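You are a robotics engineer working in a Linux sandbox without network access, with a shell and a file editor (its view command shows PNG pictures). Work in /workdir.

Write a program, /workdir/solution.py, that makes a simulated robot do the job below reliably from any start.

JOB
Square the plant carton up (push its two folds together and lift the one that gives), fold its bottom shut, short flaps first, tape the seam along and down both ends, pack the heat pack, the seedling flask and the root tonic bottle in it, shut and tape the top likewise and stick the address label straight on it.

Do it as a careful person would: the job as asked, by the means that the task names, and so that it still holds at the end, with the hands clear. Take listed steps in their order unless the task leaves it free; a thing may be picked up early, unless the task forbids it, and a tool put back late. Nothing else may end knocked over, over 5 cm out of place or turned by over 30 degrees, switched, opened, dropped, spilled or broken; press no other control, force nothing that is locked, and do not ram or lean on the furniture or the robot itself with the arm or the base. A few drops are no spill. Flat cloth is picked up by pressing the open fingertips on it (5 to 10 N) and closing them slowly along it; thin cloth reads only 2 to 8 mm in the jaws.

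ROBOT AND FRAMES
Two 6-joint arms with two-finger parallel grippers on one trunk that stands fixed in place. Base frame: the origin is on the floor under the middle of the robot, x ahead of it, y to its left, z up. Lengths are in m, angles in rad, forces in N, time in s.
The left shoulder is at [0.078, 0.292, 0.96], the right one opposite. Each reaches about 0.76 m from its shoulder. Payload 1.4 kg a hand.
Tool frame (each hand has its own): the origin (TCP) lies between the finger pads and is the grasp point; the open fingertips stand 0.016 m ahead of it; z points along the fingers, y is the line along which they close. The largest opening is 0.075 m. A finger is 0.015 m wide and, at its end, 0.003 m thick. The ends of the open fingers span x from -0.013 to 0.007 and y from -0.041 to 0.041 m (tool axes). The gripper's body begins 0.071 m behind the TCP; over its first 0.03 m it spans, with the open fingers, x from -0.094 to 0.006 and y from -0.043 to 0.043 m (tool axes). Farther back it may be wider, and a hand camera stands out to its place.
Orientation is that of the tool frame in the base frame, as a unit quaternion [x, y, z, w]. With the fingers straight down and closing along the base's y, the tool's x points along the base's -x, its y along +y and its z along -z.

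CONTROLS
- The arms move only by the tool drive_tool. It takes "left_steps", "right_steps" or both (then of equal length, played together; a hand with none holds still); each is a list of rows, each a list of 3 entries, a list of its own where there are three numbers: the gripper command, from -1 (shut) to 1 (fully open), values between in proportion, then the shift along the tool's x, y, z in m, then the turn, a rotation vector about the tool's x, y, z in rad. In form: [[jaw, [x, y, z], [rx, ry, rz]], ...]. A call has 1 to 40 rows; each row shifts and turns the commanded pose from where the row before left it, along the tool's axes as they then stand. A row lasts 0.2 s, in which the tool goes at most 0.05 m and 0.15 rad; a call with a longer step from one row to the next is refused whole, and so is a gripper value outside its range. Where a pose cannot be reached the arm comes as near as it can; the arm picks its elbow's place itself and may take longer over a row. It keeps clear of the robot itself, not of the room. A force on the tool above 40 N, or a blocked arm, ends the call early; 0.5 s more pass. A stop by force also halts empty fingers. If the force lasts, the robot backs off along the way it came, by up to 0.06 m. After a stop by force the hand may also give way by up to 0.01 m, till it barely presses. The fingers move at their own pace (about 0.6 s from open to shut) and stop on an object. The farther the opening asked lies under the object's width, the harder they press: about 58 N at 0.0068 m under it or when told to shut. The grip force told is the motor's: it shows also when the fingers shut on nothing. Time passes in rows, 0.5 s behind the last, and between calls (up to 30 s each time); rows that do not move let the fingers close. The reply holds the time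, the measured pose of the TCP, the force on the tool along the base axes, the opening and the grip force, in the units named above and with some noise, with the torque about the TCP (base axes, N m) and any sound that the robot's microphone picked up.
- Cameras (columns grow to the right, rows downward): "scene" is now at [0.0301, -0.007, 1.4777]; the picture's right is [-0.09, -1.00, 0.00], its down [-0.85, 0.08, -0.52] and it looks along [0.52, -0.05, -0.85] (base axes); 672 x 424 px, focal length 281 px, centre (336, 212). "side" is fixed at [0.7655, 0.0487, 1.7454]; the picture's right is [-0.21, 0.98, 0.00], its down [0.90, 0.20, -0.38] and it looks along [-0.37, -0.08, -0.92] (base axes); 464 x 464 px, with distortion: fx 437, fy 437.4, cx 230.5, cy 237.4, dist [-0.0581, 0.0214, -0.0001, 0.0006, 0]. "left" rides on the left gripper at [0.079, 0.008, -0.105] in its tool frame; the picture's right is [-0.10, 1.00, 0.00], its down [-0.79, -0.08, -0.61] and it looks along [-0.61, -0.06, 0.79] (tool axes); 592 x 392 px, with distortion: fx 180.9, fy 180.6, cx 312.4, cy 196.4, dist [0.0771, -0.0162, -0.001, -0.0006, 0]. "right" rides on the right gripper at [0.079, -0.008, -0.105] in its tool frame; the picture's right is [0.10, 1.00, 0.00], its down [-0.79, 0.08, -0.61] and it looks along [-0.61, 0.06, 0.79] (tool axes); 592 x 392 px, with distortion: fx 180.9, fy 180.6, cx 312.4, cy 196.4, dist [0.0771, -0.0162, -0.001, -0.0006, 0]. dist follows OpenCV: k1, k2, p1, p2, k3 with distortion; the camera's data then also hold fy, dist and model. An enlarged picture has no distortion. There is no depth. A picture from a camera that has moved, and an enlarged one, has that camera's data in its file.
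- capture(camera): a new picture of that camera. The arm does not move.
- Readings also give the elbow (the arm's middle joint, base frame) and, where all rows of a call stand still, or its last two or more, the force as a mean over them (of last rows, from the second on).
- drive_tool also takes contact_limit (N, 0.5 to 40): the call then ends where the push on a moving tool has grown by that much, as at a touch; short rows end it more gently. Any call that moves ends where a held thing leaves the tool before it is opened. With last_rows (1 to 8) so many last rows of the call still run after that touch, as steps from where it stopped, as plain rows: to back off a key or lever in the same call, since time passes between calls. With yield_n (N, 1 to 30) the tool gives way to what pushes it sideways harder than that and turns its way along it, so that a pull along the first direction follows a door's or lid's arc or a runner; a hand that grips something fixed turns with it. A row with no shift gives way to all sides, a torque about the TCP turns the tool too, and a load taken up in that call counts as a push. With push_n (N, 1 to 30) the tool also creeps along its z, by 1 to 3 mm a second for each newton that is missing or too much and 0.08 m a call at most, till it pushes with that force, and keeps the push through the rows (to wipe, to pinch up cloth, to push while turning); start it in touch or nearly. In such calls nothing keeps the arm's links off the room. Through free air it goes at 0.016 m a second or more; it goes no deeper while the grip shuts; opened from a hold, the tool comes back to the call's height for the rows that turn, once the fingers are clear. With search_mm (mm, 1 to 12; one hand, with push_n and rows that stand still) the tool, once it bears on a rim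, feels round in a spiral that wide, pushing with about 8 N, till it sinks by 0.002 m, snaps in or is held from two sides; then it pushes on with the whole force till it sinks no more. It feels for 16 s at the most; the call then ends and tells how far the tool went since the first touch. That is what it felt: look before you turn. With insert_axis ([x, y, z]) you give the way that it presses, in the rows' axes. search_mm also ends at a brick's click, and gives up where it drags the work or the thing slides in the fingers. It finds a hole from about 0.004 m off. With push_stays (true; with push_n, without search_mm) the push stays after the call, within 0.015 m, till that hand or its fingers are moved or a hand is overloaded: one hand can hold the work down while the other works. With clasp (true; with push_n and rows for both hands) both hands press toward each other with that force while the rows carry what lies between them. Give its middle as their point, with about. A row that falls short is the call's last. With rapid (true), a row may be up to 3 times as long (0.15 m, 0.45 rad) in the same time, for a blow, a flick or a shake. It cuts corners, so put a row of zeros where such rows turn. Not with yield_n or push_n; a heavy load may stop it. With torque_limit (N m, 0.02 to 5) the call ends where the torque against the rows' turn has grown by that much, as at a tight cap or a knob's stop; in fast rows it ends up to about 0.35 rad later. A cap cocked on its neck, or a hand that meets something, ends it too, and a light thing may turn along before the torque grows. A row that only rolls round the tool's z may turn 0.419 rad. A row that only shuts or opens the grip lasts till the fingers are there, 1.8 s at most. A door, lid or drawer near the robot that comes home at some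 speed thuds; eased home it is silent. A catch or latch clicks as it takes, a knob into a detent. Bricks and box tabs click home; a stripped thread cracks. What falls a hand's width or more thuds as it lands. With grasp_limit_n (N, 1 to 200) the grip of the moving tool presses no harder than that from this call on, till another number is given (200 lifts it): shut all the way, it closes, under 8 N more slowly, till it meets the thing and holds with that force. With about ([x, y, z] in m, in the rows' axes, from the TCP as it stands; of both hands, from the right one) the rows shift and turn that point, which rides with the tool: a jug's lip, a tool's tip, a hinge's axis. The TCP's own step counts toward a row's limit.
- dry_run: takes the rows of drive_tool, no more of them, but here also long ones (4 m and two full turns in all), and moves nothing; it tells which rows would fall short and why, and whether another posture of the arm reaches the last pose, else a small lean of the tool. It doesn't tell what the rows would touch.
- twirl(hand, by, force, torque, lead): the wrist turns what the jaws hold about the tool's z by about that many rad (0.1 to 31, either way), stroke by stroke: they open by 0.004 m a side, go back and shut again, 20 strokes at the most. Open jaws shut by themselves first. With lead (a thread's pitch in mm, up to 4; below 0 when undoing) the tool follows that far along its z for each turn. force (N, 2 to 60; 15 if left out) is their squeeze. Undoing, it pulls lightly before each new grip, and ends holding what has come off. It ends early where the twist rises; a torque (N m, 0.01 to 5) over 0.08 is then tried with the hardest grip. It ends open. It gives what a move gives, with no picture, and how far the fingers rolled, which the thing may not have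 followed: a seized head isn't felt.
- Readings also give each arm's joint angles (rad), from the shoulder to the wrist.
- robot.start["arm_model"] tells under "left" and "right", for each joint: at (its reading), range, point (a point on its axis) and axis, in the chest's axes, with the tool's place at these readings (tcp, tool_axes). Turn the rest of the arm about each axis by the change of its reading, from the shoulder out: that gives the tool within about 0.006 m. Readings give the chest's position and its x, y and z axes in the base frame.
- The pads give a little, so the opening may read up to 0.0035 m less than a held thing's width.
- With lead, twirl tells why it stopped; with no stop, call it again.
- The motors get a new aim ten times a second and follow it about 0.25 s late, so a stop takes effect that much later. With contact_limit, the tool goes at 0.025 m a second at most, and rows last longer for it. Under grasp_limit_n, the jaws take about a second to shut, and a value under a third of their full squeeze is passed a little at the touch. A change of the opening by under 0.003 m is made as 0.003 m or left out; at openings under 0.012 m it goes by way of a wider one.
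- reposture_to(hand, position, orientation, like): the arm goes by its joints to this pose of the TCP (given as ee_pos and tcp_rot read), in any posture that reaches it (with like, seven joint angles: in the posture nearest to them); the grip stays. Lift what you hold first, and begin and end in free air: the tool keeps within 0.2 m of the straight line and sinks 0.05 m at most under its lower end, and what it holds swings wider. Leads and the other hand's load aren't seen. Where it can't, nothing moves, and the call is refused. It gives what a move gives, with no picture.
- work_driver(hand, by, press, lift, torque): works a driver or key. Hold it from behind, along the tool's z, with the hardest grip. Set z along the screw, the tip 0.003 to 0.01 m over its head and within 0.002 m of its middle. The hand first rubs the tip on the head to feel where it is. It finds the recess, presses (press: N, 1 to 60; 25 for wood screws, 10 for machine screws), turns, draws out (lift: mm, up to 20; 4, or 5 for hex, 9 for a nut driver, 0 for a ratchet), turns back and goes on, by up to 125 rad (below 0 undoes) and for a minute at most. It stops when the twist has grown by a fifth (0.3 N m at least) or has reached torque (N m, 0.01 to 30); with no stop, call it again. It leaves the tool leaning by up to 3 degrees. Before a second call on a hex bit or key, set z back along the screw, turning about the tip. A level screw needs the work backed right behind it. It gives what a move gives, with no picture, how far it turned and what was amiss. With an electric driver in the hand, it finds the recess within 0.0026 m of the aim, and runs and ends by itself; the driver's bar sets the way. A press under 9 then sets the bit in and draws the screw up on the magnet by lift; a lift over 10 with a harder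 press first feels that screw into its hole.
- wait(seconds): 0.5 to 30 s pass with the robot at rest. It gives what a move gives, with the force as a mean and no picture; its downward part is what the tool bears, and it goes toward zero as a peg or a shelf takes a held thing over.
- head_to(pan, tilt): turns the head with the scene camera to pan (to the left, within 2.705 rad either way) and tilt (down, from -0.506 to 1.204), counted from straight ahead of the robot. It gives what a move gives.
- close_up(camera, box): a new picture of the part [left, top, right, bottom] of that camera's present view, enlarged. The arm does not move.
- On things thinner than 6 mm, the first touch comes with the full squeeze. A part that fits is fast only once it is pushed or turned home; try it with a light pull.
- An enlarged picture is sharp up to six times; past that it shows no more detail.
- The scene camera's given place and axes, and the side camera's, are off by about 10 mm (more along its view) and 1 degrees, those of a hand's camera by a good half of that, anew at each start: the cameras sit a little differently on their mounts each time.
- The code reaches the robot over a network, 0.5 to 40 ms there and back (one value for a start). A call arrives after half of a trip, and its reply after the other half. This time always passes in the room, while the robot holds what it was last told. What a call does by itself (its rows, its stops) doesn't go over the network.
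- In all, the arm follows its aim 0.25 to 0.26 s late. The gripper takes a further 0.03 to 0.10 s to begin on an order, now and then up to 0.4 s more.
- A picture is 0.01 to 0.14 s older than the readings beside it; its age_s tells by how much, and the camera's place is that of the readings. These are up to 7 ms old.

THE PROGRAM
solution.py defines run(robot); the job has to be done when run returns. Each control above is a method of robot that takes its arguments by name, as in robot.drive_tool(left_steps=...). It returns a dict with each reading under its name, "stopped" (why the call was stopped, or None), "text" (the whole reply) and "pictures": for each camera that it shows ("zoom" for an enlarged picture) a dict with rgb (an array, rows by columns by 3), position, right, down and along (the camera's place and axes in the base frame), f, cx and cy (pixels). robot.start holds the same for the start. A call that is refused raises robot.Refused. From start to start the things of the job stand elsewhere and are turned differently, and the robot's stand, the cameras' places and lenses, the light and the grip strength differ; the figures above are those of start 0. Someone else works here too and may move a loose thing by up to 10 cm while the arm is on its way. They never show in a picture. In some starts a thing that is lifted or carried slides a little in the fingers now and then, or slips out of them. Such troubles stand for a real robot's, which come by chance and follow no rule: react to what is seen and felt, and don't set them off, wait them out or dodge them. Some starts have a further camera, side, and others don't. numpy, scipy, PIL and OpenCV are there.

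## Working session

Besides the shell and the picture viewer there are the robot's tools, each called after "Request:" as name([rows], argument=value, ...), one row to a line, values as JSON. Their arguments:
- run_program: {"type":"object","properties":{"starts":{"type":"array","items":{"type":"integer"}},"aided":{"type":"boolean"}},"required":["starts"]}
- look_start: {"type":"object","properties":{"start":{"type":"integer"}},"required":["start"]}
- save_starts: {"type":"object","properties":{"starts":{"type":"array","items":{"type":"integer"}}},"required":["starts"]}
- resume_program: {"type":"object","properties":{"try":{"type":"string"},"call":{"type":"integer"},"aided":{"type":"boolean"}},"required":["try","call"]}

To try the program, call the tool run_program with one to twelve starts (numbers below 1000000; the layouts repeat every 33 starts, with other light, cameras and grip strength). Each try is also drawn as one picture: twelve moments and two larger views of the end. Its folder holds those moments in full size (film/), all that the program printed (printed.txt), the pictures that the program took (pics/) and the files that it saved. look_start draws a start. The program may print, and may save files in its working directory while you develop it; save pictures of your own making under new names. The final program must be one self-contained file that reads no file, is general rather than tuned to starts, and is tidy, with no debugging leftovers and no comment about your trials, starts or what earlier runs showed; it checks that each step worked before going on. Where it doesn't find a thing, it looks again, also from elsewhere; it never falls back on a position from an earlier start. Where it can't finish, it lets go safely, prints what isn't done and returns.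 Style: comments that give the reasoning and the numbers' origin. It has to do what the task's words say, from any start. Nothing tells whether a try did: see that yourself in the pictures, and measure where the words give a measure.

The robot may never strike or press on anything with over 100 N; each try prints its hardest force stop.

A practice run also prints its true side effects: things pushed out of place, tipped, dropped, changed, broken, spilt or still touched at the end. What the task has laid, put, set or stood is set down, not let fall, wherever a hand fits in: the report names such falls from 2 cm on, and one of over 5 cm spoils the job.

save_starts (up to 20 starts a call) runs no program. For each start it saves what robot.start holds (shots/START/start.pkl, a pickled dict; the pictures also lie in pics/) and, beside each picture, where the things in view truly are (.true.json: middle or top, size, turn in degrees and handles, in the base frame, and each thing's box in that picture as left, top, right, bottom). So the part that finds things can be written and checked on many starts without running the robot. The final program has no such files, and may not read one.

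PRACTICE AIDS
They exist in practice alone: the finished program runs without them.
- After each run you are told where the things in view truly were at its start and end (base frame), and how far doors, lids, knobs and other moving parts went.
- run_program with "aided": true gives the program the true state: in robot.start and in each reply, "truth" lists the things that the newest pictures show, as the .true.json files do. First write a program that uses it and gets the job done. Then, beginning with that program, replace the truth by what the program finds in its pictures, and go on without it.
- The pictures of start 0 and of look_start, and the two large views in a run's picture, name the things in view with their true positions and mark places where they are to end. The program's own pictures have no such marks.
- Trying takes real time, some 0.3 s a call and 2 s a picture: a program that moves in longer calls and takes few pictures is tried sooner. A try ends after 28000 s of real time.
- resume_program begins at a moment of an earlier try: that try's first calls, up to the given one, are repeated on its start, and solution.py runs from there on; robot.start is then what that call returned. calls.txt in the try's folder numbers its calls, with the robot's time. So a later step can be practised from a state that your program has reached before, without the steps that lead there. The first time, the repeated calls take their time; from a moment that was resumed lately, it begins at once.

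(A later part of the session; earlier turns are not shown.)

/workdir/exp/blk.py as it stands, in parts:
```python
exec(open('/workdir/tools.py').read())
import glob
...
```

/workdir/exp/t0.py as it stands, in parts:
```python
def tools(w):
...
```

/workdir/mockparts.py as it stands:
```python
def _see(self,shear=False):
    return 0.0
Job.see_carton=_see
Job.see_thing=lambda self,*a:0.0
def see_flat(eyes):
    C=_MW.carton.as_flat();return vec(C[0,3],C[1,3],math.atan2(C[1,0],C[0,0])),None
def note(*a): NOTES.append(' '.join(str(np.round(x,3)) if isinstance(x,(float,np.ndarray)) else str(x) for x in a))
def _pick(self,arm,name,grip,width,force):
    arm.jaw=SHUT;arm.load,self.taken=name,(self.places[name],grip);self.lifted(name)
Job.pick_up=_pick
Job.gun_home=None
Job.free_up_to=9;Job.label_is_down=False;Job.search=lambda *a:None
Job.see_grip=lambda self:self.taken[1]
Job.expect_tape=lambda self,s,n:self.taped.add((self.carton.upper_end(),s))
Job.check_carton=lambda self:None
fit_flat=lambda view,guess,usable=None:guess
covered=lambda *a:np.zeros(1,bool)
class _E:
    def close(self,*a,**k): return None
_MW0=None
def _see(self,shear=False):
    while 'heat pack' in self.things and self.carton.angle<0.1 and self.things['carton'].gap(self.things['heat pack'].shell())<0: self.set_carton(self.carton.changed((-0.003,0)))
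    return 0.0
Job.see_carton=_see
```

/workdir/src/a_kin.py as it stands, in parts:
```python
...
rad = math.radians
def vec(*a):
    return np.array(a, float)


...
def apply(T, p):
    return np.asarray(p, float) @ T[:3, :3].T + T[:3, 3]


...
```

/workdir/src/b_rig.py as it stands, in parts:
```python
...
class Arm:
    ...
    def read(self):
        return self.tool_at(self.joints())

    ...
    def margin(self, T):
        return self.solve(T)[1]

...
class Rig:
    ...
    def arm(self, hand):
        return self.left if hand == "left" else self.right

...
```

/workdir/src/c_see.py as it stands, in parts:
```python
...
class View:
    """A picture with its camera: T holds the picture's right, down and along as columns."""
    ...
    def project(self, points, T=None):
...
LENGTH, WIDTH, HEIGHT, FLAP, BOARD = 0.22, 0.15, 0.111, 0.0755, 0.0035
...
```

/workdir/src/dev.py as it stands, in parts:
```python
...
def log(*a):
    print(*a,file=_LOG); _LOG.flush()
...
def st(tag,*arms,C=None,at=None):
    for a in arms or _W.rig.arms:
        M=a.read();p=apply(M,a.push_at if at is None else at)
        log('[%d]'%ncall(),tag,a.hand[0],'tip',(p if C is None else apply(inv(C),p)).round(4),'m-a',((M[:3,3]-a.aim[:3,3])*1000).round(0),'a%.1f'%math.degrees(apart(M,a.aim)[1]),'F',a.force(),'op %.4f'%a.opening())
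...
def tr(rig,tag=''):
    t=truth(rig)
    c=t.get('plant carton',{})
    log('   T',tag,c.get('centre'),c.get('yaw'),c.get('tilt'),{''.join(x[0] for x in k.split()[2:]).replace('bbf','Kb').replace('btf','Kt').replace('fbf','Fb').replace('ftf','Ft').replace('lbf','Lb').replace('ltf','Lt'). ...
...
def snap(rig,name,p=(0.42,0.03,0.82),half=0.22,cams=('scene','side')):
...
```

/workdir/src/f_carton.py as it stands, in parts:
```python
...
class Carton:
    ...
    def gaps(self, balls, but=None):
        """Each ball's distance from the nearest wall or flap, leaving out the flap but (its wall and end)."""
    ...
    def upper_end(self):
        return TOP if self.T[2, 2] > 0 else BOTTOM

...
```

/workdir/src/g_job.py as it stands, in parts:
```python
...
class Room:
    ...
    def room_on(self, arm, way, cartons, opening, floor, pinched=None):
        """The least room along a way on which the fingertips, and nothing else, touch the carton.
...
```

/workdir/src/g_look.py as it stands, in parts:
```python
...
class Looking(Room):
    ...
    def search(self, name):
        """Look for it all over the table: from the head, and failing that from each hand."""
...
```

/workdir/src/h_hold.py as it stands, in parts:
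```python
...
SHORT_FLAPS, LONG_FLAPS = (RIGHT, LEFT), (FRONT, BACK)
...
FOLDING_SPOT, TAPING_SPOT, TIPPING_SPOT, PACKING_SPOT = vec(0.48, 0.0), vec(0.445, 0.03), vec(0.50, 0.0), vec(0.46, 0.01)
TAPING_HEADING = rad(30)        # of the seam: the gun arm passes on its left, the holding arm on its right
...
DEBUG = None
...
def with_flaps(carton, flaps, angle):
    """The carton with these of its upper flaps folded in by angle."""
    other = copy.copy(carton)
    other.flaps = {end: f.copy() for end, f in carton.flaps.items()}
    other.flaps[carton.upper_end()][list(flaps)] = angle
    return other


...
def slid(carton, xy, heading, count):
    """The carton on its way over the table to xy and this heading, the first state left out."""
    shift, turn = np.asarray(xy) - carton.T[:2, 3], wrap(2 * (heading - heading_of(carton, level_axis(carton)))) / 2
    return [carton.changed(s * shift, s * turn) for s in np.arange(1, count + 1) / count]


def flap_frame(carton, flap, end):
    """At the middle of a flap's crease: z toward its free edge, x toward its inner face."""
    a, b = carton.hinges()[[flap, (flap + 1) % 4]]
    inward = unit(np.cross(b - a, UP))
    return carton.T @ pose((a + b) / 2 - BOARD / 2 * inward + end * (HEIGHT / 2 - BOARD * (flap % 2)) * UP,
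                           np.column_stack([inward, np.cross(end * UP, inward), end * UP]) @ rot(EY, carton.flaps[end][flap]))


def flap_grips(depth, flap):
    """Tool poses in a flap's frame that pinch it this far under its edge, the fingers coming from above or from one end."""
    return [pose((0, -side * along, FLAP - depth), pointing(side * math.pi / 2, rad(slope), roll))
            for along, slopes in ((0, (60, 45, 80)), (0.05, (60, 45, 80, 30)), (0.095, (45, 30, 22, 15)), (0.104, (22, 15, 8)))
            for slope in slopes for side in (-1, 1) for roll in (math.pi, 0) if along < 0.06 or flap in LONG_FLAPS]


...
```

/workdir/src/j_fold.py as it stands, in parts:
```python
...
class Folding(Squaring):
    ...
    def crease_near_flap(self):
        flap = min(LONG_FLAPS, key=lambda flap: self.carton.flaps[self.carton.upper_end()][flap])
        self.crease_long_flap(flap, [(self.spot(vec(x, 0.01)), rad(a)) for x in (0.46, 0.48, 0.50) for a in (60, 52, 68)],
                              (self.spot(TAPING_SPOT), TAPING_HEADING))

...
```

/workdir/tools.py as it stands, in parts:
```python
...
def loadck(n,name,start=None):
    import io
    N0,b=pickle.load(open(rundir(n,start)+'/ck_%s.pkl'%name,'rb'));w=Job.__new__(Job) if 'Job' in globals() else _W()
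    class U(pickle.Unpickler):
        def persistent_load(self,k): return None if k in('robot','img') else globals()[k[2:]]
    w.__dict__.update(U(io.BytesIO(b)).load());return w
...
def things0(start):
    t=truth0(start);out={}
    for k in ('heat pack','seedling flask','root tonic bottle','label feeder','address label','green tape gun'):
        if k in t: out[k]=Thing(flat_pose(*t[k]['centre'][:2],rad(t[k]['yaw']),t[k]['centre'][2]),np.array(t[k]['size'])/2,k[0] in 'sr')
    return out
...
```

```bash
cd /workdir && grep -n "fetch\|spot\|pick\|MISH\|see flask\|room" runs/108_start105/log.txt | cut -c1-150 | head -40; echo; awk '/===== 13/,0' runs/108_start99/log.txt | grep -v "see \|   I \|pinch [0-3] " | cut -c1-230 | head -36
```

```text
4:[55] see flask scene [0.7735 0.0334] 2.263999317640702 share 0.60 moved 0.0016
13:[76] pick gun 0.0218 0.022
17:[90] see flask scene [0.7736 0.0334] -13.657747271544263 share 0.55 moved 0.0001
23:===== 1 make room cpu 21
24:[93] room 0.12603054742232442 0.44796945257767584
25:[93] fetch bottle 0.0085
26:[93] spot bottle [0.388 0.539] 0.015
28:[103] pick bottle 0.0366 0.038
31:[116] see flask scene [0.7736 0.0334] 3.625351490408957 share 0.57 moved 0.0001
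34:[118] fetch heat pack 0.0082977749672722
35:[118] spot heat pack [0.548 0.539] 0.015
37:[129] pick heat pack 0.049 0.05
39:[140] see flask scene [0.7738 0.0334] -17.12965661820327 share 0.57 moved 0.0003
43:[143] fetch flask -1.0
49:[158] fetch flask -1.0
62:  File "solution.py", line 2749, in make_room

===== 13 fold the top's short flaps in cpu 65
[554] slide [0.48 0.  ] 1.5707963267948966 0.02
[556] carton False [0.4619 0.0075 0.7973] 91.78520240888857 [19178] fill 0.990 off 0.0038
[558] pinch 0.07 0.0031 28.2
[566] carton False [0.4769 0.0013 0.7973] 91.78520240888857 [60092] fill 0.919 off 0.0031
[573] carton False [0.4781 0.0006 0.7973] 91.78520240888857 [61624] fill 0.952 off 0.0024
  !! call 576 drive_tool stopped in row 3 (left hand): the held thing left the tool; the commanded pose is now the measured one []
  !! call 577 drive_tool stopped in row 1 (left hand): the held thing left the tool; the commanded pose is now the measured one []
[586] carton False [0.4769 0.0025 0.7973] 91.78520240888857 [60777] fill 0.943 off 0.0020
   T  [0.566, -0.005, 0.797] -90.0 90 {}
CKPT 14 588
===== 14 crease the top's far flap cpu 67
[588] crease (array([0.4769, 0.0025]), 1.5707963267948966) 0.02
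[590] carton False [0.4763 0.0031 0.7973] 91.78520240888857 [61071] fill 0.945 off 0.0006
[593] pinch 0.07 0.0031 10.1
   T  [0.564, -0.005, 0.797] -89.0 90 {'Kb': 90.1, 'Kt': -1.1, 'bw': 87.7, 'Fb': 90.1, 'Ft': 71.2, 'Lb': 89.8, 'Lt': 91.7, 'lw': 92.3, 'Rb': 89.8, 'Rt': 95.0}
[605] carton False [0.4763 0.0013 0.7973] 91.78520240888857 [59425] fill 0.931 off 0.0024
   T  [0.565, -0.006, 0.797] -90.0 90 {}
CKPT 15 607
===== 15 crease the top's near flap cpu 70
[607] crease (array([0.46, 0.01]), 1.0471975511965976) 0.003827780581528727
[607] crease (array([0.46, 0.01]), 0.9075712110370514) 0.0038277805815294316
[607] crease (array([0.46, 0.01]), 1.1868238913561442) 0.0038277805815294316
[607] crease (array([0.48, 0.01]), 1.0471975511965976) 0.0038277805815294316
[607] crease (array([0.48, 0.01]), 0.9075712110370514) 0.0038277805815294316
[607] crease (array([0.48, 0.01]), 1.1868238913561442) 0.0038277805815294316
[607] crease (array([0.5 , 0.01]), 1.0471975511965976) 0.0038277805815294316
[607] crease (array([0.5 , 0.01]), 0.9075712110370514) 0.0038277805815294316
[607] crease (array([0.5 , 0.01]), 1.1868238913561442) 0.0038277805815294316
[609] carton False [ 0.4763 -0.0006  0.7973] 91.78520240888857 [59353] fill 0.941 off 0.0023
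[611] pinch 0.07 0.0034 6.3
   T  [0.545, -0.045, 0.796] -129.0 78 {'Kb': 90.1, 'Kt': 47.0, 'bw': 87.7, 'Fb': 90.1, 'Ft': 41.2, 'Lb': 89.8, 'Lt': 91.6, 'Rb': 89.8, 'Rt': 94.9, 'rw': 92.3}
[622] carton False [0.4438 0.0338 0.7973] 91.78520240888857 [32995] fill 0.948 off 0.0198
   T  [0.5, -0.034, 0.797] -143.0 90 {}
CKPT 16 624
===== 16 shut and tape the top cpu 76
```

```bash
cd /workdir && ./tl 108 99 607 622 Kt Ft | cut -c1-170; ls runs/108_start105/v_*flas* | head -20; cat src/f_things.py
```

```text
608  r25 0.409 -0.127 0.938 F[3,-2,2] o70 C 0.565 -0.006 0.797 y-90 t90 Ft40 Kt-1
610  r2 0.408 -0.089 0.926 F[1,-2,3] o70 C 0.565 -0.006 0.797 y-90 t90 Ft40 Kt-1
611  r1 0.406 -0.088 0.922 F[0,-1,0] o3 C 0.564 -0.008 0.797 y-90 t90 Ft40 Kt0
612  r16 0.341 -0.006 0.936 F[-1,-4,2] o3 C 0.527 -0.039 0.797 y-127 t90 Ft40 Kt0
613  r1 0.341 -0.007 0.935 F[-3,-2,6] o3 C 0.527 -0.039 0.797 y-127 t90 Ft40 Kt0
614  r12 0.400 -0.053 0.921 F[-6,-4,17] o7 C 0.544 -0.045 0.796 y-129 t78 Ft41 Kt47
615 wait C 0.545 -0.045 0.796 y-129 t78 Ft41 Kt47
616  r8 0.374 -0.037 0.916 F[3,0,0] o5 C 0.534 -0.036 0.797 y-124 t90 Ft40 Kt38
617  r8 0.345 0.023 0.923 F[0,-3,3] o5 C 0.502 -0.031 0.797 y-144 t90 Ft40 Kt38
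618  r1 0.342 0.023 0.924 F[6,4,-2] o5 C 0.499 -0.032 0.797 y-144 t90 Ft40 Kt38
619  r1 0.341 0.024 0.925 F[4,3,-2] o20 C 0.499 -0.032 0.797 y-144 t90 Ft40 Kt30
620  r4 0.312 -0.006 0.973 F[0,0,-6] o20 C 0.500 -0.034 0.797 y-143 t90 Ft40 Kt25
621  r23 0.256 -0.563 1.014 F[3,-4,5] o20 C 0.500 -0.034 0.797 y-143 t90 
runs/108_start105/v_055_flas.pkl
runs/108_start105/v_090_flas.pkl
runs/108_start105/v_116_flas.pkl
runs/108_start105/v_140_flas.pkl


# ------------------------------------------------------------ the other things
# Each is known by a few parts of one colour, given in its own frame; sizes and colours were measured in
# enlarged pictures. The gun's frame lies in its handle: x toward the roller, y toward the side of the roll.

HALF = {"heat pack": (0.045, 0.025, 0.011), "flask": (0.0265, 0.0265, 0.0395), "bottle": (0.019, 0.019, 0.041),
        "label": (0.057, 0.038, 0.0005)}
ITEMS = ("flask", "bottle", "heat pack")
ROLL = vec(0.130, 0.027, 0)
FRAME_Z = {"gun": TABLE + 0.029, "label": TABLE + 0.075, **{name: TABLE + HALF[name][2] for name in ITEMS}}
FEEDER = Thing(pose((0.026, 0, -0.0375)), (0.059, 0.06, 0.0375))        # in the label's frame, whose -x end overhangs


def disc(middle, radius, half_height):
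    return Thing(pose(middle), (radius, radius, half_height), True)


# (colour, shape, whether its outline is sharp enough to measure by)
PARTS = {"heat pack": [("orange", Thing(pose(), HALF["heat pack"]), True)],
         "flask": [("pale", disc((0, 0, 0.0395), 0.0255, 0.0), True)],
         "bottle": [("dark", disc((0, 0, 0.0345), 0.0115, 0.0065), True), ("brown", disc((0, 0, 0.0125), 0.019, 0.0045), True)],
         "gun": [("green", Thing(pose((0.003, 0, 0)), (0.0635, 0.0103, 0.0165)), True),
                 ("green", disc(ROLL + 0.025 * UP, 0.037, 0.0), True), ("tape", disc(ROLL, 0.054, 0.025), False)],
         "label": [("white", Thing(pose(), HALF["label"]), True), ("dark", FEEDER, False)]}
YAWS = {"heat pack": np.arange(0, 180, 7.5), "flask": [0], "bottle": [0], "gun": np.arange(-75, 76, 3), "label": np.arange(-75, 76, 5)}


def shape_of(name, T):
    """A box or cylinder round the whole thing."""
    if name == "gun":
        return Thing(T @ pose((0.0945, 0.018, 0)), (0.154, 0.063, 0.029))
    return Thing(T, HALF[name], name in ("flask", "bottle"))


def ramp(value, off, on):
    return np.clip((value - off) / (on - off), 0, 1)


def colour_maps(view, grid):
    """How well each pixel fits each colour, with the work top, as seen at these points, for a grey of value 1."""
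    rgb = blur(view.rgb.astype(np.float32), 0.7) + 1
    seen = view.sample(rgb, grid).reshape(-1, 3)
    seen = seen[seen.min(1) > 0.72 * seen.max(1) + 0.5]
    if len(seen) < 30:
        seen = rgb.reshape(-1, 3)
    rgb = rgb / np.median(seen[seen[:, 1] >= 0.55 * np.percentile(seen[:, 1], 70)], 0)
    h, s, v = cv2.split(cv2.cvtColor(rgb, cv2.COLOR_RGB2HSV))
    return {"orange": ramp(h, 29.5, 26.5) * ramp(s, 0.5, 0.7) * ramp(v, 0.35, 0.5),
            "white": ramp(rgb.min(2), 0.95, 1.35),
            "pale": np.log(np.clip(rgb.min(2), 0.7, 2.5)) * 2,
            "dark": ramp(v, 0.8, 0.55) * ramp(s * v, 0.16, 0.08),
            "brown": ramp(h, 34, 27) * ramp(s * v, 0.07, 0.14) * ramp(v, 0.95, 0.7),
            "green": ramp(np.abs(h - 140), 45, 25) * ramp(s, 0.1, 0.22),
            "tape": ramp(np.abs(h - 29), 12, 7) * ramp(s, 0.5, 0.6)}


def likely_places(view, maps, name, region, yaws, count, cell=0.003, rim=0.009):
    """Places (x, y, turn) at which the parts show their colours and the rims round them do not, the best first."""
    n = math.ceil((max(np.linalg.norm(part.T[:2, 3]) + np.linalg.norm(part.half) for _, part, _ in PARTS[name]) + rim) / cell)
    kernel = plan_grid(-n * cell, (n + 0.5) * cell, -n * cell, (n + 0.5) * cell, 0.0, cell)
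    grid = plan_grid(*(np.asarray(region) + n * cell * vec(-1, 1, -1, 1)), FRAME_Z[name], cell)
    sight = grid.mean((0, 1)) - view.T[:3, 3]
    scores = np.zeros((len(yaws), len(grid) - 2 * n, grid.shape[1] - 2 * n), np.float32)
    for colour, part, _ in PARTS[name]:
        plan = view.sample(maps[colour], grid + part.T[2, 3] * UP)
        slant = vec(-1, 0, 1)[:, None, None, None] * sight * part.half[2] / abs(sight[2])     # its sides show too
        for score, yaw in zip(scores, yaws):
            p = np.abs((kernel + slant) @ rot(UP, yaw) - part.T[:3, 3])[..., :2]
            out = (np.linalg.norm(p, axis=3) - part.half[0] if part.is_round else (p - part.half[:2]).max(3)).min(0)
            inside = np.clip(0.5 - out / cell, 0, 1)
            ring = np.clip(0.5 - (out - rim) / cell, 0, 1) - inside
            score += cv2.filter2D(plan, -1, inside / inside.sum() - ring / ring.sum())[n:-n, n:-n]
    best, score, grid, places = scores.argmax(0), scores.max(0), grid[n:-n, n:-n, :2], []
    for _ in range(count):
        at = np.unravel_index(np.argmax(score), score.shape)
        places.append(vec(*grid[at], yaws[best[at]]))
        score[np.linalg.norm(grid - grid[at], axis=2) < 0.012] = -9
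    return places


def silhouette(view, T, part):
    """Points along the outline that this convex part shows, with their tangents and inward directions."""
    if part.is_round:
        points = [(math.cos(a), math.sin(a), z) for a in np.arange(20) * math.pi / 10 for z in (-1, 1)]
    else:
        points = [(a, b, z) for a in (-1, 1) for b in (-1, 1) for z in (-1, 1)]
    points = apply(part.T, np.array(points) * part.half)
    ring = points[cv2.convexHull(view.project(apply(T, points)).astype(np.float32), returnPoints=False).ravel()]
    return along_edges([(a, b, unit(part.T[:3, 3] - (a + b) / 2)) for a, b in zip(ring, np.roll(ring, 1, 0))
                        if np.linalg.norm(a - b) > 0.002], 0.003)


def fit_parts(view, maps, parts, placed, spread):
    """Adjust x, with this spread, until the parts at placed(x) fit the picture.

    Returns the pose and the share of the outline that the picture bears out.
    """
    x = np.zeros(len(spread))
    for reach in (0.006, 0.003, 0.0015):
        T, seen = placed(x), []
        scale = view.f[0] / np.linalg.norm(T[:3, 3] - view.T[:3, 3])
        for colour, part, sharp in parts:
            if sharp:
                points, tangents, inward = silhouette(view, T, part)
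                ok, found, normal = find_edges(view, blur(maps[colour], 0.7), apply(T, points), tangents @ T[:3, :3].T,
                                               inward @ T[:3, :3].T, max(1.5, reach * scale), 0.2)
                seen.append((points, found, normal, ok))
        points, found, normal, ok = map(np.concatenate, zip(*seen))
        x = robust_fit(lambda x: np.sum((view.project(apply(placed(x), points)) - found) * normal, 1)[ok],
                       x, spread, scale=max(0.5, reach * scale / 3))
    return placed(x), ok.mean()


def find_thing(view, name, region, yaws=None):
    """The pose of this thing within the region (x from, to, y from, to), and the share of its outline seen."""
    maps, fits = colour_maps(view, plan_grid(*(np.asarray(region) + vec(-1, 1, -1, 1) * 0.03), TABLE, 0.005)), []
    for place in likely_places(view, maps, name, region, np.radians(YAWS[name] if yaws is None else yaws), 3):
        fits.append(fit_parts(view, maps, PARTS[name], lambda x: flat_pose(*(place + x), FRAME_Z[name]), (0.01, 0.01, 0.15)))
    return max(fits, key=lambda fit: fit[1] + 0.1 * (fit is fits[0]))


def find_table(view):
    """The x of the work top's front edge, where the dark floor ends, and the y at which the wooden bench adjoins it."""
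    rgb, grid = np.log(blur(view.rgb.astype(np.float32), 0.7) + 2), plan_grid(0.20, 0.46, -0.5, 0.25, TABLE, 0.004)
    light = view.sample(rgb[..., 2], grid)
    edge = grid[1 + np.argmax(np.median(light[2:] - light[:-2], 1)), 0, 0]
    grid = plan_grid(edge - 0.08, edge + 0.6, 0.25, 0.72, TABLE, 0.004)
    wood = view.sample(rgb[..., 0] - rgb[..., 2], grid)
    return edge, grid[0, 3 + np.argmax(np.median(wood[:, 6:] - wood[:, :-6], 0)), 1]
```

```bash
cd /workdir && ls runs/108_start105/pics | sed -n 1,200p | grep png | awk -F_ '$1>=44 && $1<=56' | tr '\n' ' '; python3 - <<'EOF'
import pickle
for r in pickle.load(open('runs/108_start105/rec.pkl','rb'))[40:58]: print(r['n'],r['name'],r['args'].get('camera'),r['args'].get('box'))
EOF
ls runs/108_start105/*.pkl | tr '\n' ' '; ./mont 2 600 runs/108_start99/s_*step16.png $(ls runs/108_start99/s_*mishap.png | head -1) runs/108_start105/s_*step1.png
```

```text
044_right.png 046_right.png 048_right.png 051_right.png 054_scene.png 055_zoom.png 056_scene.png 41 capture right None
42 drive_tool None None
43 capture scene None
44 close_up scene [232, 175, 379, 265]
45 capture scene None
46 close_up scene [233, 176, 379, 265]
47 capture scene None
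48 close_up scene [343, 125, 558, 289]
49 close_up scene [208, 119, 412, 277]
50 close_up scene [79, 113, 306, 265]
51 close_up scene [220, 123, 319, 195]
52 close_up scene [343, 125, 558, 289]
53 close_up scene [208, 119, 412, 277]
54 close_up scene [79, 113, 306, 265]
55 close_up scene [301, 111, 389, 179]
56 close_up scene [343, 125, 558, 289]
57 close_up scene [208, 119, 412, 277]
58 close_up scene [79, 113, 306, 265]
runs/108_start105/ck_0.pkl runs/108_start105/ck_1.pkl runs/108_start105/rec.pkl runs/108_start105/v_048_heat.pkl runs/108_start105/v_055_flas.pkl runs/108_start105/v_056_bott.pkl runs/108_start105/v_057_bott.pkl runs/108_start105/v_060_gun.pkl runs/108_start105/v_061_gun.pkl runs/108_start105/v_065_labe.pkl runs/108_start105/v_066_labe.pkl runs/108_start105/v_069_gun.pkl runs/108_start105/v_090_flas.pkl runs/108_start105/v_095_bott.pkl runs/108_start105/v_116_flas.pkl runs/108_start105/v_121_heat.pkl runs/108_start105/v_140_flas.pkl 
```

View /tmp/a.png

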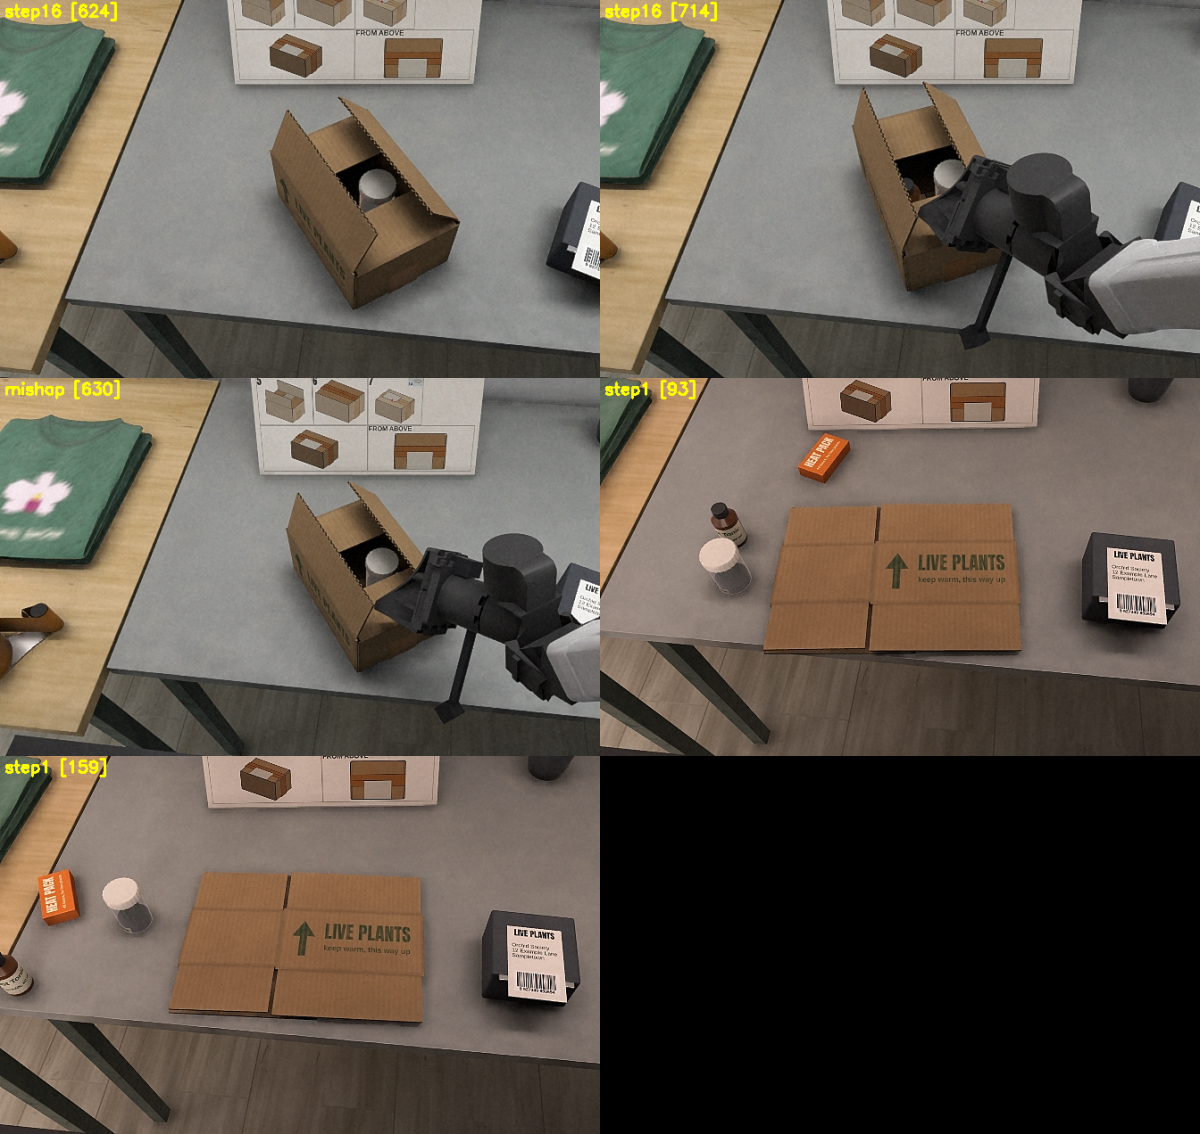

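```bash
cd /workdir && python3 - <<'EOF'
import glob,re,numpy as np,collections
D=collections.defaultdict(list)
for f in sorted(glob.glob('runs/*/log.txt')):
    if int(f.split('/')[1][:3])<87: continue
    for l in open(f):
        m=re.search(r'see (.*) (scene|left|right) \[.*share ([\d.]+)',l)
        if m: D[m[1],m[2]].append((float(m[3]),f.split('/')[1][:3]+'_'+f.split('start')[1][:-8]))
for k,v in sorted(D.items()):
    v.sort();print(k,len(v),np.percentile([a for a,b in v],[5,25,50]).round(2),' '.join('%.2f:%s'%x for x in v[:7]))
EOF
grep -n "def recpics" -A12 tools.py | cut -c1-200; grep -n "def recview" -A6 tools.py | cut -c1-200; grep -n "class Eyes" -A62 src/c_see.py
```

```text
('bottle', 'left') 40 [0.79 0.84 0.88] 0.77:092_51 0.78:096_51 0.79:096_36 0.80:087_51 0.80:092_36 0.82:101_69 0.82:101_71
('bottle', 'scene') 509 [0.77 0.83 0.88] 0.29:087_39 0.30:087_39 0.30:087_39 0.30:087_39 0.30:087_39 0.30:087_39 0.30:087_39
('flask', 'left') 72 [0.32 0.42 0.66] 0.23:101_77 0.25:087_42 0.28:101_71 0.30:096_39 0.33:092_42 0.33:101_76 0.35:096_42
('flask', 'scene') 540 [0.45 0.95 1.  ] 0.20:092_61 0.20:101_76 0.23:087_61 0.23:096_61 0.23:101_67 0.25:096_65 0.28:092_51
('gun', 'left') 85 [0.5  0.78 0.82] 0.00:101_74 0.13:101_74 0.47:101_74 0.49:101_74 0.49:101_74 0.52:101_74 0.55:087_36
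('gun', 'scene') 45 [0.3  0.78 0.83] 0.18:101_74 0.21:101_74 0.23:101_74 0.56:101_74 0.58:101_74 0.60:101_74 0.75:101_71
('heat pack', 'left') 133 [0.   0.45 0.82] 0.00:087_61 0.00:087_61 0.00:087_61 0.00:087_61 0.00:087_61 0.00:087_61 0.00:087_61
('heat pack', 'scene') 612 [0.2  0.77 0.89] 0.00:087_61 0.00:087_61 0.00:087_61 0.00:087_61 0.00:087_61 0.00:087_61 0.00:101_67
('label', 'right') 1 [1. 1. 1.] 1.00:087_37
('label', 'scene') 542 [0.98 1.   1.  ] 0.20:101_69 0.66:101_69 0.67:092_65 0.79:087_36 0.80:101_68 0.80:101_68 0.80:101_68
24:def recpics(R):
25-    """records of a run with their pictures attached"""
26-    rec=pickle.load(open(R+'/rec.pkl','rb'));fs=sorted((f for f in glob.glob(R+'/pics/*.png') if not os.path.basename(f).startswith('000')),key=lambda f:int(os.path.basename(f).split('_')[0]))
27-    rs=[r for r in rec if r['pics']];fs=fs[len(fs)-len(rs):]
28-    for r,f in zip(rs,fs): r['file']=f
29-    return rs
30-def mpose(r,h): return pose(r['last'][h+'_ee_pos'],Rotation.from_quat(r['last'][h+'_tcp_rot']).as_matrix())
31-def truth0(start):
32-    th={}
33-    for f in glob.glob(f'/workdir/shots/{start}/pics/*.true.json'):
34-        for t in json.load(open(f))['things']: th[t['name']]=t
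35-    return th
36-def true_flat(start):
47:def recview(w,r):
48-    """calibrated View of a recorded picture"""
49-    w.rig.reply=r['last'];return w.eyes.placed(r['args']['camera'],loadpic(r['file']))
50-def planeview(v,M,a0,a1,b0,b1,z,res=0.00025,grid=0.01,lab=2):
51-    a=np.arange(a0,a1,res);b=np.arange(b0,b1,res)
52-    P=np.stack(np.broadcast_arrays(a[None,:],b[:,None],z),-1)
53-    im=v.sample(v.rgb,apply(M,P));k=int(round(grid/res))
```

```bash
cd /workdir && cat > /tmp/fv.py <<'EOF'
exec(open('/workdir/tools.py').read())
import glob,pickle
ims=[]
for f in sorted(glob.glob('/workdir/runs/10[18]_*/v_*flas.pkl')):
    d,name,region,r,old,t=pickle.load(open(f,'rb'))
    v=View.__new__(View);v.__dict__.update(d)
    if v.f[0]>200: continue
    im=v.rgb[:,:,::-1].copy();u=v.project(old[:3,3]).astype(int)
    for T,c in((old,(0,255,0)),(r[0],(0,0,255))):
        for p in v.project(apply(T,np.array([(0.0255*math.cos(a),0.0255*math.sin(a),0.0395) for a in np.arange(12)*math.pi/6]))): im[int(np.clip(p[1],0,391)),int(np.clip(p[0],0,591))]=c
    im=cv2.resize(cv2.copyMakeBorder(im,80,80,80,80,0)[u[1]+20:u[1]+140,u[0]+20:u[0]+140],(200,200),interpolation=cv2.INTER_NEAREST)
    cv2.putText(im,'%s %.2f'%(f.split('start')[1][:9],r[1]),(2,14),0,0.45,(0,255,255),1);ims.append(im)
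print(len(ims));ims=ims[::max(1,len(ims)//18)][:18]
while len(ims)%6: ims.append(ims[0]*0)
cv2.imwrite('/tmp/a.png',np.vstack([np.hstack(ims[i:i+6]) for i in range(0,len(ims),6)]))
EOF
python3 /tmp/fv.py; sed -n 1,100p src/c_see.py | grep -n "def \|class " ; grep -n "class Eyes" -A58 src/e_cal.py src/c_see.py | cut -d- -f3- | head -70
```

```text
24
7:class View:
10:    def __init__(self, picture, T=None):
21:    def project(self, points, T=None):
33:    def rays(self, pixels):
39:    def on_plane(self, pixels, z):
43:    def sample(self, image, points):
48:    def box_round(self, points, margin=0.1):
55:def blur(image, sigma):
59:def hsv_of(rgb):
70:def warmth(rgb):
76:def along_edges(edges, spacing=0.008):
88:def find_edges(view, image, points, tangents, inward, reach, least, usable=None):
src/e_cal.py:11:class Eyes:
    """Pictures with their cameras' corrected places."""

    def __init__(self, rig):
        self.rig = rig
        self.fix = {"scene": np.eye(4)}     # scene: a correction in the base frame, as the head keeps still
        self.wide = {}                      # each camera's last whole view, without its picture's pixels
        self.mount = {}                     # hand: the true camera pose in the true tool frame

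    def placed(self, camera, picture):
        view = View(picture)
        if camera == "scene":
            view.T = self.fix["scene"] @ view.T
        else:
            told = inv(self.rig.arm(camera).motor_pose()) @ view.T
            view.T = self.rig.arm(camera).read() @ self.fix.get(camera, np.eye(4)) @ told
        return view

    def look(self, camera="scene"):
        picture = self.rig.picture(camera)
        self.wide[camera] = View(picture)
        if camera != "scene":
            self.mount[camera] = inv(self.rig.arm(camera).motor_pose()) @ self.wide[camera].T
        return self.placed(camera, picture)

    def lens(self, camera):
        """The camera's whole view as it now stands, to aim with; it holds no new picture."""
        view = copy.copy(self.wide[camera])
        if camera == "scene":
            view.T = self.fix["scene"] @ view.T
        else:
            view.T = self.rig.arm(camera).read() @ self.fix.get(camera, np.eye(4)) @ self.mount[camera]
        return view

    def close(self, points, camera="scene", margin=0.1):
        """An enlarged picture of these points, or None if they are out of view."""
        box = self.lens(camera).box_round(points, margin)
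        if min(box[2] - box[0], box[3] - box[1]) < 12:
            return None
        return self.placed(camera, self.rig.picture(camera, box))


def corners(C, half, z0=0.0, z1=None):
    return apply(C, [(a * half[0], b * half[1], z) for a in (-1, 1) for b in (-1, 1)
                     for z in ([z0] if z1 is None else [z0, z1])])


def calibration_poses(hand, C, count):
    """Hand poses that look at the carton from well above the things, as unlike in their joints as may be."""
    rng, poses = np.random.default_rng(0), []
    for _ in range(20000):
        camera = C[:3, 3] + rng.uniform((-0.25, -0.25, 0.24), (0.05, 0.25, 0.40))
        sight = C[:3, 3] + rng.normal(0, 0.03, 3) * (1, 1, 0) - camera
        R = frame(sight, rot(UP, rng.uniform(-2, 2)) @ EY) @ rot(EY, rng.uniform(0.1, 0.3))
        T = pose(camera - R @ HAND_CAMERA, R)
        q, margin = ik(hand, T)
        if margin > 0.12 and T[2, 3] > 0.90 and T[0, 3] > 0.25 and SIDE[hand] * T[1, 3] > -0.15 and q[2] < 2.4:
            poses.append((T, q))
            if len(poses) == 200:
```

View /tmp/a.png

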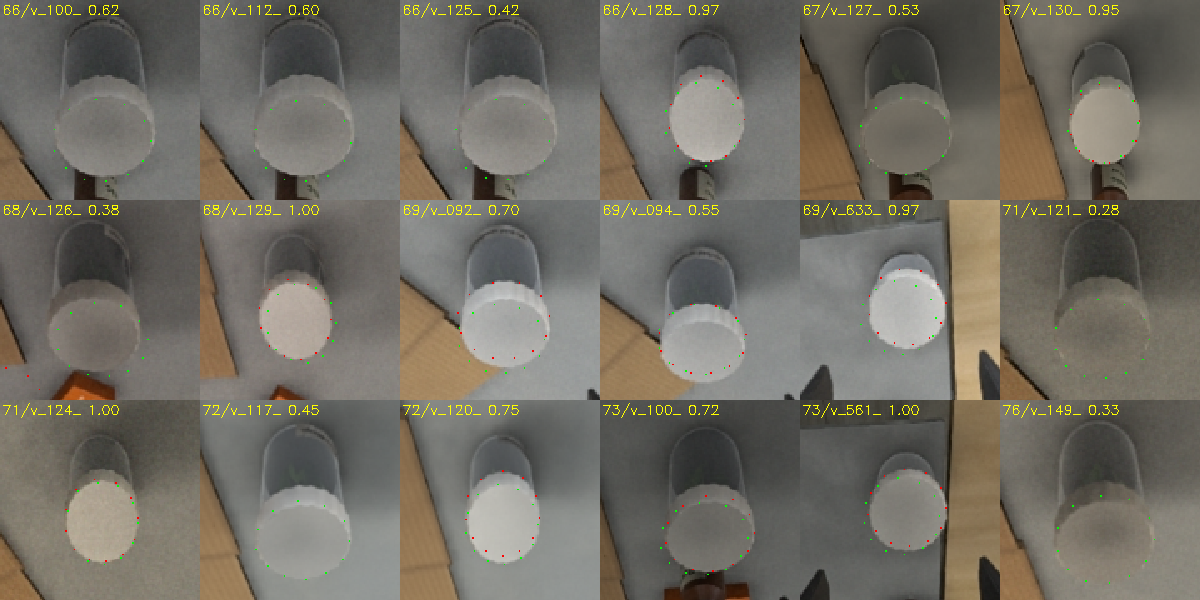

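```bash
cd /workdir && cat > /tmp/fs.py <<'EOF'
exec(open('/workdir/tools.py').read())
import glob,pickle,collections
N={'heat pack':'heat pack','flask':'seedling flask','bottle':'root tonic bottle','label':'address label','gun':'green tape gun'}
D=collections.defaultdict(lambda:([],[]));ims=[]
for f in sorted(glob.glob('/workdir/runs/*/v_*.pkl')):
    if int(f.split('/')[3][:3])<92: continue
    d,name,region,r,old,t=pickle.load(open(f,'rb'))
    c=t.get(N[name])
    if c is None: continue
    p=np.array(c['handles'][0] if name=='gun' else c['centre'])
    e=np.linalg.norm(p[:2]-r[0][:2,3]);hand=d['f'][0]<200
    D[name,hand][int(e>0.022)].append(r[1])
    if name=='heat pack' and hand and r[1]<0.6 and old is not None and len(ims)<40:
        v=View.__new__(View);v.__dict__.update(d);u=v.project(old[:3,3]).astype(int)
        im=cv2.resize(cv2.copyMakeBorder(v.rgb[:,:,::-1],80,80,80,80,0)[u[1]+20:u[1]+140,u[0]+20:u[0]+140],(150,150))
        cv2.putText(im,'%s %.2f'%(f.split('start')[1][:9],r[1]),(2,14),0,0.45,(0,255,255),1);ims.append(im)
for k,(a,b) in sorted(D.items()): print(k,'right',len(a),np.sort(a)[:: max(1,len(a)//8)].round(2),'wrong',len(b),np.sort(b)[::-1][:6].round(2))
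ims=ims[::max(1,len(ims)//8)][:8];cv2.imwrite('/tmp/a.png',np.hstack(ims))
EOF
python3 /tmp/fs.py
```

```text
('bottle', np.False_) right 2 [0.72 0.74] wrong 54 [0.45 0.39 0.39 0.39 0.38 0.38]
('bottle', np.True_) right 30 [0.77 0.8  0.82 0.86 0.87 0.88 0.88 0.88 0.89 0.89] wrong 0 []
('flask', np.False_) right 7 [0.5  0.5  0.52 0.6  0.6  0.62 0.68] wrong 50 [0.72 0.72 0.72 0.72 0.72 0.72]
('flask', np.True_) right 35 [0.22 0.52 0.72 0.82 0.88 0.92 0.95 0.98 1.  ] wrong 21 [0.62 0.6  0.52 0.52 0.45 0.45]
('gun', np.False_) right 10 [0.18 0.21 0.23 0.26 0.56 0.58 0.6  0.61 0.63 0.75] wrong 60 [0.34 0.34 0.34 0.34 0.34 0.34]
('gun', np.True_) right 62 [0.   0.75 0.78 0.8  0.82 0.83 0.84 0.87 0.91] wrong 8 [0.52 0.13 0.08 0.07 0.07 0.  ]
('heat pack', np.False_) right 43 [0.31 0.44 0.7  0.7  0.71 0.71 0.75 0.75 0.75] wrong 76 [0.46 0.45 0.44 0.42 0.42 0.4 ]
('heat pack', np.True_) right 60 [0.12 0.49 0.58 0.71 0.82 0.92 0.97 0.98 0.99] wrong 5 [0.48 0.45 0.44 0.32 0.  ]
('label', np.False_) right 2 [0.2  0.66] wrong 56 [0.71 0.69 0.69 0.67 0.65 0.63]
```

View /tmp/a.png

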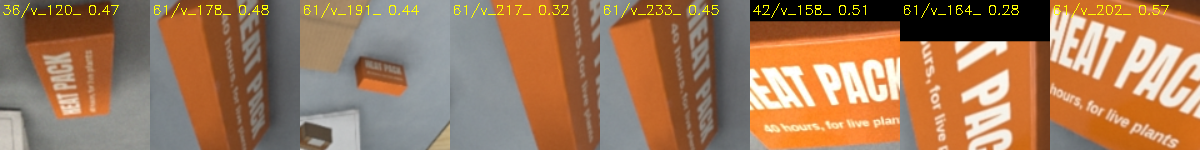

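```bash
cd /workdir && grep "^\[607\]" runs/108_start99/log.txt | head -4 | cut -c1-100; grep -n "def loadck" -A8 tools.py | cut -c1-200; cat > /tmp/c.py <<'EOF'
exec(open('/workdir/tools.py').read())
w=loadck('/workdir/runs/108_start99','15') if 0 else None
EOF
grep -h "crease (" -B2 runs/101_*/log.txt runs/108_start99/log.txt| grep "pinch" | cut -c1-60 | awk '{printf "%s %s %s %.4f | ", $3,$4,$5,$6} END {print ""}' | cut -c1-1500
```

```text
[607] pinch 2 left 7 -0.16851401001405988
[607] pinch 2 right 38 0.003827780581528727
[607] crease (array([0.46, 0.01]), 1.0471975511965976) 0.003827780581528727
[607] pinch 2 left 7 -0.14661502693384607
41:def loadck(n,name,start=None):
42-    import io
43-    N0,b=pickle.load(open(rundir(n,start)+'/ck_%s.pkl'%name,'rb'));w=Job.__new__(Job) if 'Job' in globals() else _W()
44-    class U(pickle.Unpickler):
45-        def persistent_load(self,k): return None if k in('robot','img') else globals()[k[2:]]
46-    w.__dict__.update(U(io.BytesIO(b)).load());return w
47-def recview(w,r):
48-    """calibrated View of a recorded picture"""
49-    w.rig.reply=r['last'];return w.eyes.placed(r['args']['camera'],loadpic(r['file']))
2 left 51 0.0200 | 2 right 37 0.0155 | 0 left 7 -0.1682 | 0 right 50 0.0200 | 2 left 43 0.0167 | 2 right 49 0.0134 | 0 left 7 -0.1588 | 0 right 50 0.0200 | 2 left 47 0.0200 | 2 right 41 -0.0005 | 0 left 7 -0.1663 | 0 right 50 0.0200 | 2 left 47 0.0200 | 2 right 48 0.0200 | 0 left 7 -0.1670 | 0 right 38 0.0035 | 0 left 7 -0.1565 | 0 right 38 0.0035 | 0 left 5 -0.1680 | 0 right 38 0.0035 | 0 left 5 -0.1680 | 0 right 38 0.0035 | 0 left 7 -0.1608 | 0 right 38 0.0035 | 0 left 5 -0.1680 | 0 right 38 0.0035 | 0 left 5 -0.1807 | 0 right 38 0.0035 | 0 left 7 -0.1771 | 0 right 38 0.0035 | 0 left 5 -0.1680 | 0 right 38 0.0035 |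 2 left 27 -0.0042 | 2 right 45 0.0200 | 0 left 7 -0.1571 | 0 right 50 0.0200 | 2 left 47 0.0200 | 2 right 25 -0.0100 | 0 left 7 -0.1667 | 0 right 50 0.0200 | 0 left 47 0.0200 | 0 right 45 0.0169 | 2 left 5 -0.1605 | 2 right 38 0.0032 | 2 left 7 -0.1596 | 2 right 38 0.0032 | 2 left 5 -0.1605 | 2 right 38 0.0032 | 2 left 5 -0.1605 | 2 right 38 0.0032 | 2 left 7 -0.1596 | 2 right 38 0.0032 | 2 left 5 -0.1605 | 2 right 38 0.0032 | 2 left 5 -0.1729 | 2 right 38 0.0032 | 2 left 7 -0.1730 | 2 right 38 0.0032 | 2 left 5 -0.1605 | 2 right 38 0.0032 | 2 left 27 -0.0142 | 2 right 52 0.0200 | 0 left 7 -0.1653 | 0 right 50 0.0200 | 2 left 47 0.0200 | 2 right 41 0.0094 | 0 left 7 -0.1793 | 0 right 50 0.0196 | 2 left 47 0.0173 | 2 right 45 0.0200 | 0 left 7 -0.1694 | 0 right 50 0.0200 | 0 left 47 0.0200 | 0 right 45 0.0197 | 2 left 7 -0.1685 | 2 right 38 0.0038 | 2 left 7 -0.14
```

```bash
cd /workdir && for d in runs/08[47]_* runs/09*_* runs/101_*; do if grep -q "crease the top's near" $d/log.txt; then echo $d; awk "/crease the top's near/,/shut and tape the top/" $d/log.txt | grep "right [0-9]* \|   T " | cut -c1-150 | uniq | awk '/pinch/{s=$0} /T /{if(s)print s; s=""; print}' | sed "s/'//g" | cut -c1-130; fi; done; cat > /tmp/c.py <<'EOF'
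exec(open('/workdir/tools.py').read())
w=loadck(108,'15',99);arm=w.rig.right;c=w.carton;end=c.upper_end()
flap=min(LONG_FLAPS,key=lambda f:c.flaps[end][f])
names=[(along,slope,side,roll>1) for along, slopes in ((0, (60, 45, 80)), (0.05, (60, 45, 80, 30)), (0.095, (45, 30, 22, 15)), (0.104, (22, 15, 8))) for slope in slopes for side in (-1,1) for roll in (math.pi,0)]
print(names[38],names[50],w.table_edge)
for place in ((vec(.46,.01),rad(60)),(vec(.50,.01),rad(60)),(vec(.5,0.0),rad(45))):
  states=[c]+slid(c,*place,8);states+=[with_flaps(states[-1],[flap],rad(a)) for a in (*np.linspace(6,73,12),65,57,49,42)];states+=slid(states[-1],TAPING_SPOT,TAPING_HEADING,8)
  print(place)
  for i,g in enumerate(flap_grips(0.015,flap)):
    if i in(38,42,46,50,54):
      way=[flap_frame(s,flap,end)@g for s in states]
      print(i,names[i],'room',np.round([1000*w.room_on(arm,[way[k]],[states[k]],BOARD,-1,(flap,end)) for k in(0,4,8,12,16,20,24,32)]),'margin',np.round([arm.margin(way[k]) for k in(0,8,20,32)],2),'own',np.round([1000*w.gaps(arm,way[k],('carton','arm'),BOARD)[1] for k in(0,8,20,32)]))
EOF
python3 /tmp/c.py
```

```text
runs/101_start69
[769] pinch 0 right 38 0.0034583946636873274
   T  [0.402, 0.105, 0.797] 32.0 90 {}
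runs/101_start73
[680] pinch 2 right 38 0.003213570357411589
   T  [0.482, -0.028, 0.797] -147.0 90 {}
(0.095, 22, 1, True) (0.104, 15, 1, True) 0.2880000000000001
(array([0.46, 0.01]), 1.0471975511965976)
38 (0.095, 22, 1, True) room [40. 52. 52. 49.  8.  4. 17. 17.] margin [0.38 0.44 0.32 0.39] own [108.  59.  94.  20.]
42 (0.095, 15, 1, True) room [24. 53. 42. 52. 16.  6. 21. 16.] margin [0.26 0.34 0.05 0.21] own [107.  46.  89.  16.]
46 (0.104, 22, 1, True) room [40. 61. 51. 55. 18.  9. 24. 13.] margin [0.37 0.41 0.31 0.36] own [108.  53.  95.  13.]
50 (0.104, 15, 1, True) room [23. 51. 38. 53. 19.  5. 30.  8.] margin [0.25 0.31 0.04 0.19] own [107.  41.  85.   8.]
54 (0.104, 8, 1, True) room [  8.  47.  29.  27.   8. -22.  15.  -5.] margin [ 0.13  0.23 -0.18 -0.04] own [107.  34.  75.   9.]
(array([0.5 , 0.01]), 1.0471975511965976)
38 (0.095, 22, 1, True) room [40. 52. 52. 49.  8.  4. 17. 17.] margin [0.38 0.57 0.31 0.39] own [108.  83.  91.  20.]
42 (0.095, 15, 1, True) room [24. 49. 53. 52. 16.  8. 21. 16.] margin [0.26 0.47 0.18 0.21] own [107.  72.  90.  16.]
46 (0.104, 22, 1, True) room [40. 53. 61. 55. 18.  9. 24. 13.] margin [0.37 0.54 0.29 0.36] own [108.  78.  92.  13.]
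50 (0.104, 15, 1, True) room [23. 43. 55. 57. 19. 14. 30.  8.] margin [0.25 0.44 0.17 0.19] own [107.  66.  91.   8.]
54 (0.104, 8, 1, True) room [ 8. 39. 36. 37. 22. -5. 27. -5.] margin [ 0.13  0.29 -0.04 -0.04] own [107.  60.  90.   9.]
(array([0.5, 0. ]), 0.7853981633974483)
38 (0.095, 22, 1, True) room [40. 52. 52. 49.  8.  4. 17. 17.] margin [0.38 0.54 0.09 0.39] own [108.  78.  94.  20.]
42 (0.095, 15, 1, True) room [ 24.  53.  53.  52.  16. -10.  21.  16.] margin [ 0.26  0.45 -0.08  0.21] own [107.  66.  92.  16.]
46 (0.104, 22, 1, True) room [40. 61. 61. 55. 18.  9. 24. 13.] margin [0.37 0.51 0.07 0.36] own [108.  72.  94.  13.]
50 (0.104, 15, 1, True) room [ 23.  57.  51.  54.  19. -13.  30.   8.] margin [ 0.25  0.41 -0.11  0.19] own [107.  60.  86.   8.]
54 (0.104, 8, 1, True) room [  8.  44.  30.  22.  -1. -33.   6.  -5.] margin [ 0.13  0.24 -0.26 -0.04] own [107.  54.  65.   9.]
```

```bash
cd /workdir && ./tl 101 69 772 779 Kt Ft | cut -c1-120;./tl 101 73 683 690 Kt Ft | cut -c1-120; cat > exp/c5.py <<'EOF'
def main(w):
    global DEBUG
    play=w.rig.play
    def slow(paths,pushes=None,**o):
        arm=list(paths)[0]
        if len(paths[arm])==12 and pushes and np.linalg.norm(pushes[arm])>2:
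            for k in range(0,12,2):
                play({arm:paths[arm][k:k+2]},pushes);st('roll',arm);tr(w.rig)
                if k in(4,6,10): snap(w.rig,'roll',arm.aim[:3,3],0.12,('scene','right'))
        else: return play(paths,pushes,**o)
    w.rig.play=slow
    w.crease_near_flap()
EOF
./mk exp/c5.py 108 15 99
```

```text
772  r2 0.400 -0.097 0.905 F[3,-1,0] o41 C 0.394 -0.007 0.797 y92 t90 Ft0 Kt43
773  r1 0.398 -0.097 0.905 F[-4,1,-3] o41 C 0.394 -0.007 0.797 y92 t90 Ft0 Kt43
774  r1 0.400 -0.097 0.909 F[-2,0,-2] o41 C 0.394 -0.007 0.797 y92 t90 Ft0 Kt43
775  r1 0.400 -0.097 0.909 F[0,1,-1] o3 C 0.394 -0.007 0.797 y92 t90 Ft1 Kt43
776  r16 0.345 -0.011 0.911 F[-4,-5,2] o3 C 0.397 0.063 0.797 y53 t90 Ft-1 Kt43
777  r1 0.344 -0.010 0.910 F[-2,-5,6] o3 C 0.397 0.063 0.797 y53 t90 Ft-1 Kt43
778  r12 0.393 -0.041 0.870 F[-3,0,7] o3 C 0.398 0.064 0.797 y53 t90 Ft71 Kt43
779 wait C 0.398 0.064 0.797 y53 t90 Ft71 Kt43
683  r2 0.403 -0.109 0.905 F[3,-2,0] o41 C 0.545 -0.005 0.797 y-88 t90 Ft42 Kt0
684  r1 0.404 -0.109 0.906 F[4,-2,-1] o41 C 0.545 -0.005 0.797 y-88 t90 Ft42 Kt0
685  r1 0.404 -0.108 0.910 F[-4,2,-2] o41 C 0.545 -0.005 0.797 y-88 t90 Ft42 Kt0
686  r1 0.406 -0.107 0.913 F[0,0,0] o3 C 0.548 -0.004 0.797 y-88 t90 Ft42 Kt0
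687  r16 0.353 -0.037 0.901 F[6,0,0] o3 C 0.526 -0.026 0.797 y-120 t90 Ft42 Kt-1
688  r1 0.353 -0.038 0.900 F[2,2,0] o3 C 0.526 -0.027 0.797 y-120 t90 Ft42 Kt-1
689  r12 0.409 -0.066 0.863 F[-2,-1,6] o3 C 0.527 -0.026 0.797 y-120 t90 Ft42 Kt71
690 wait C 0.527 -0.026 0.797 y-120 t90 Ft42 Kt71
resume try runs/108_start99 call 607
```

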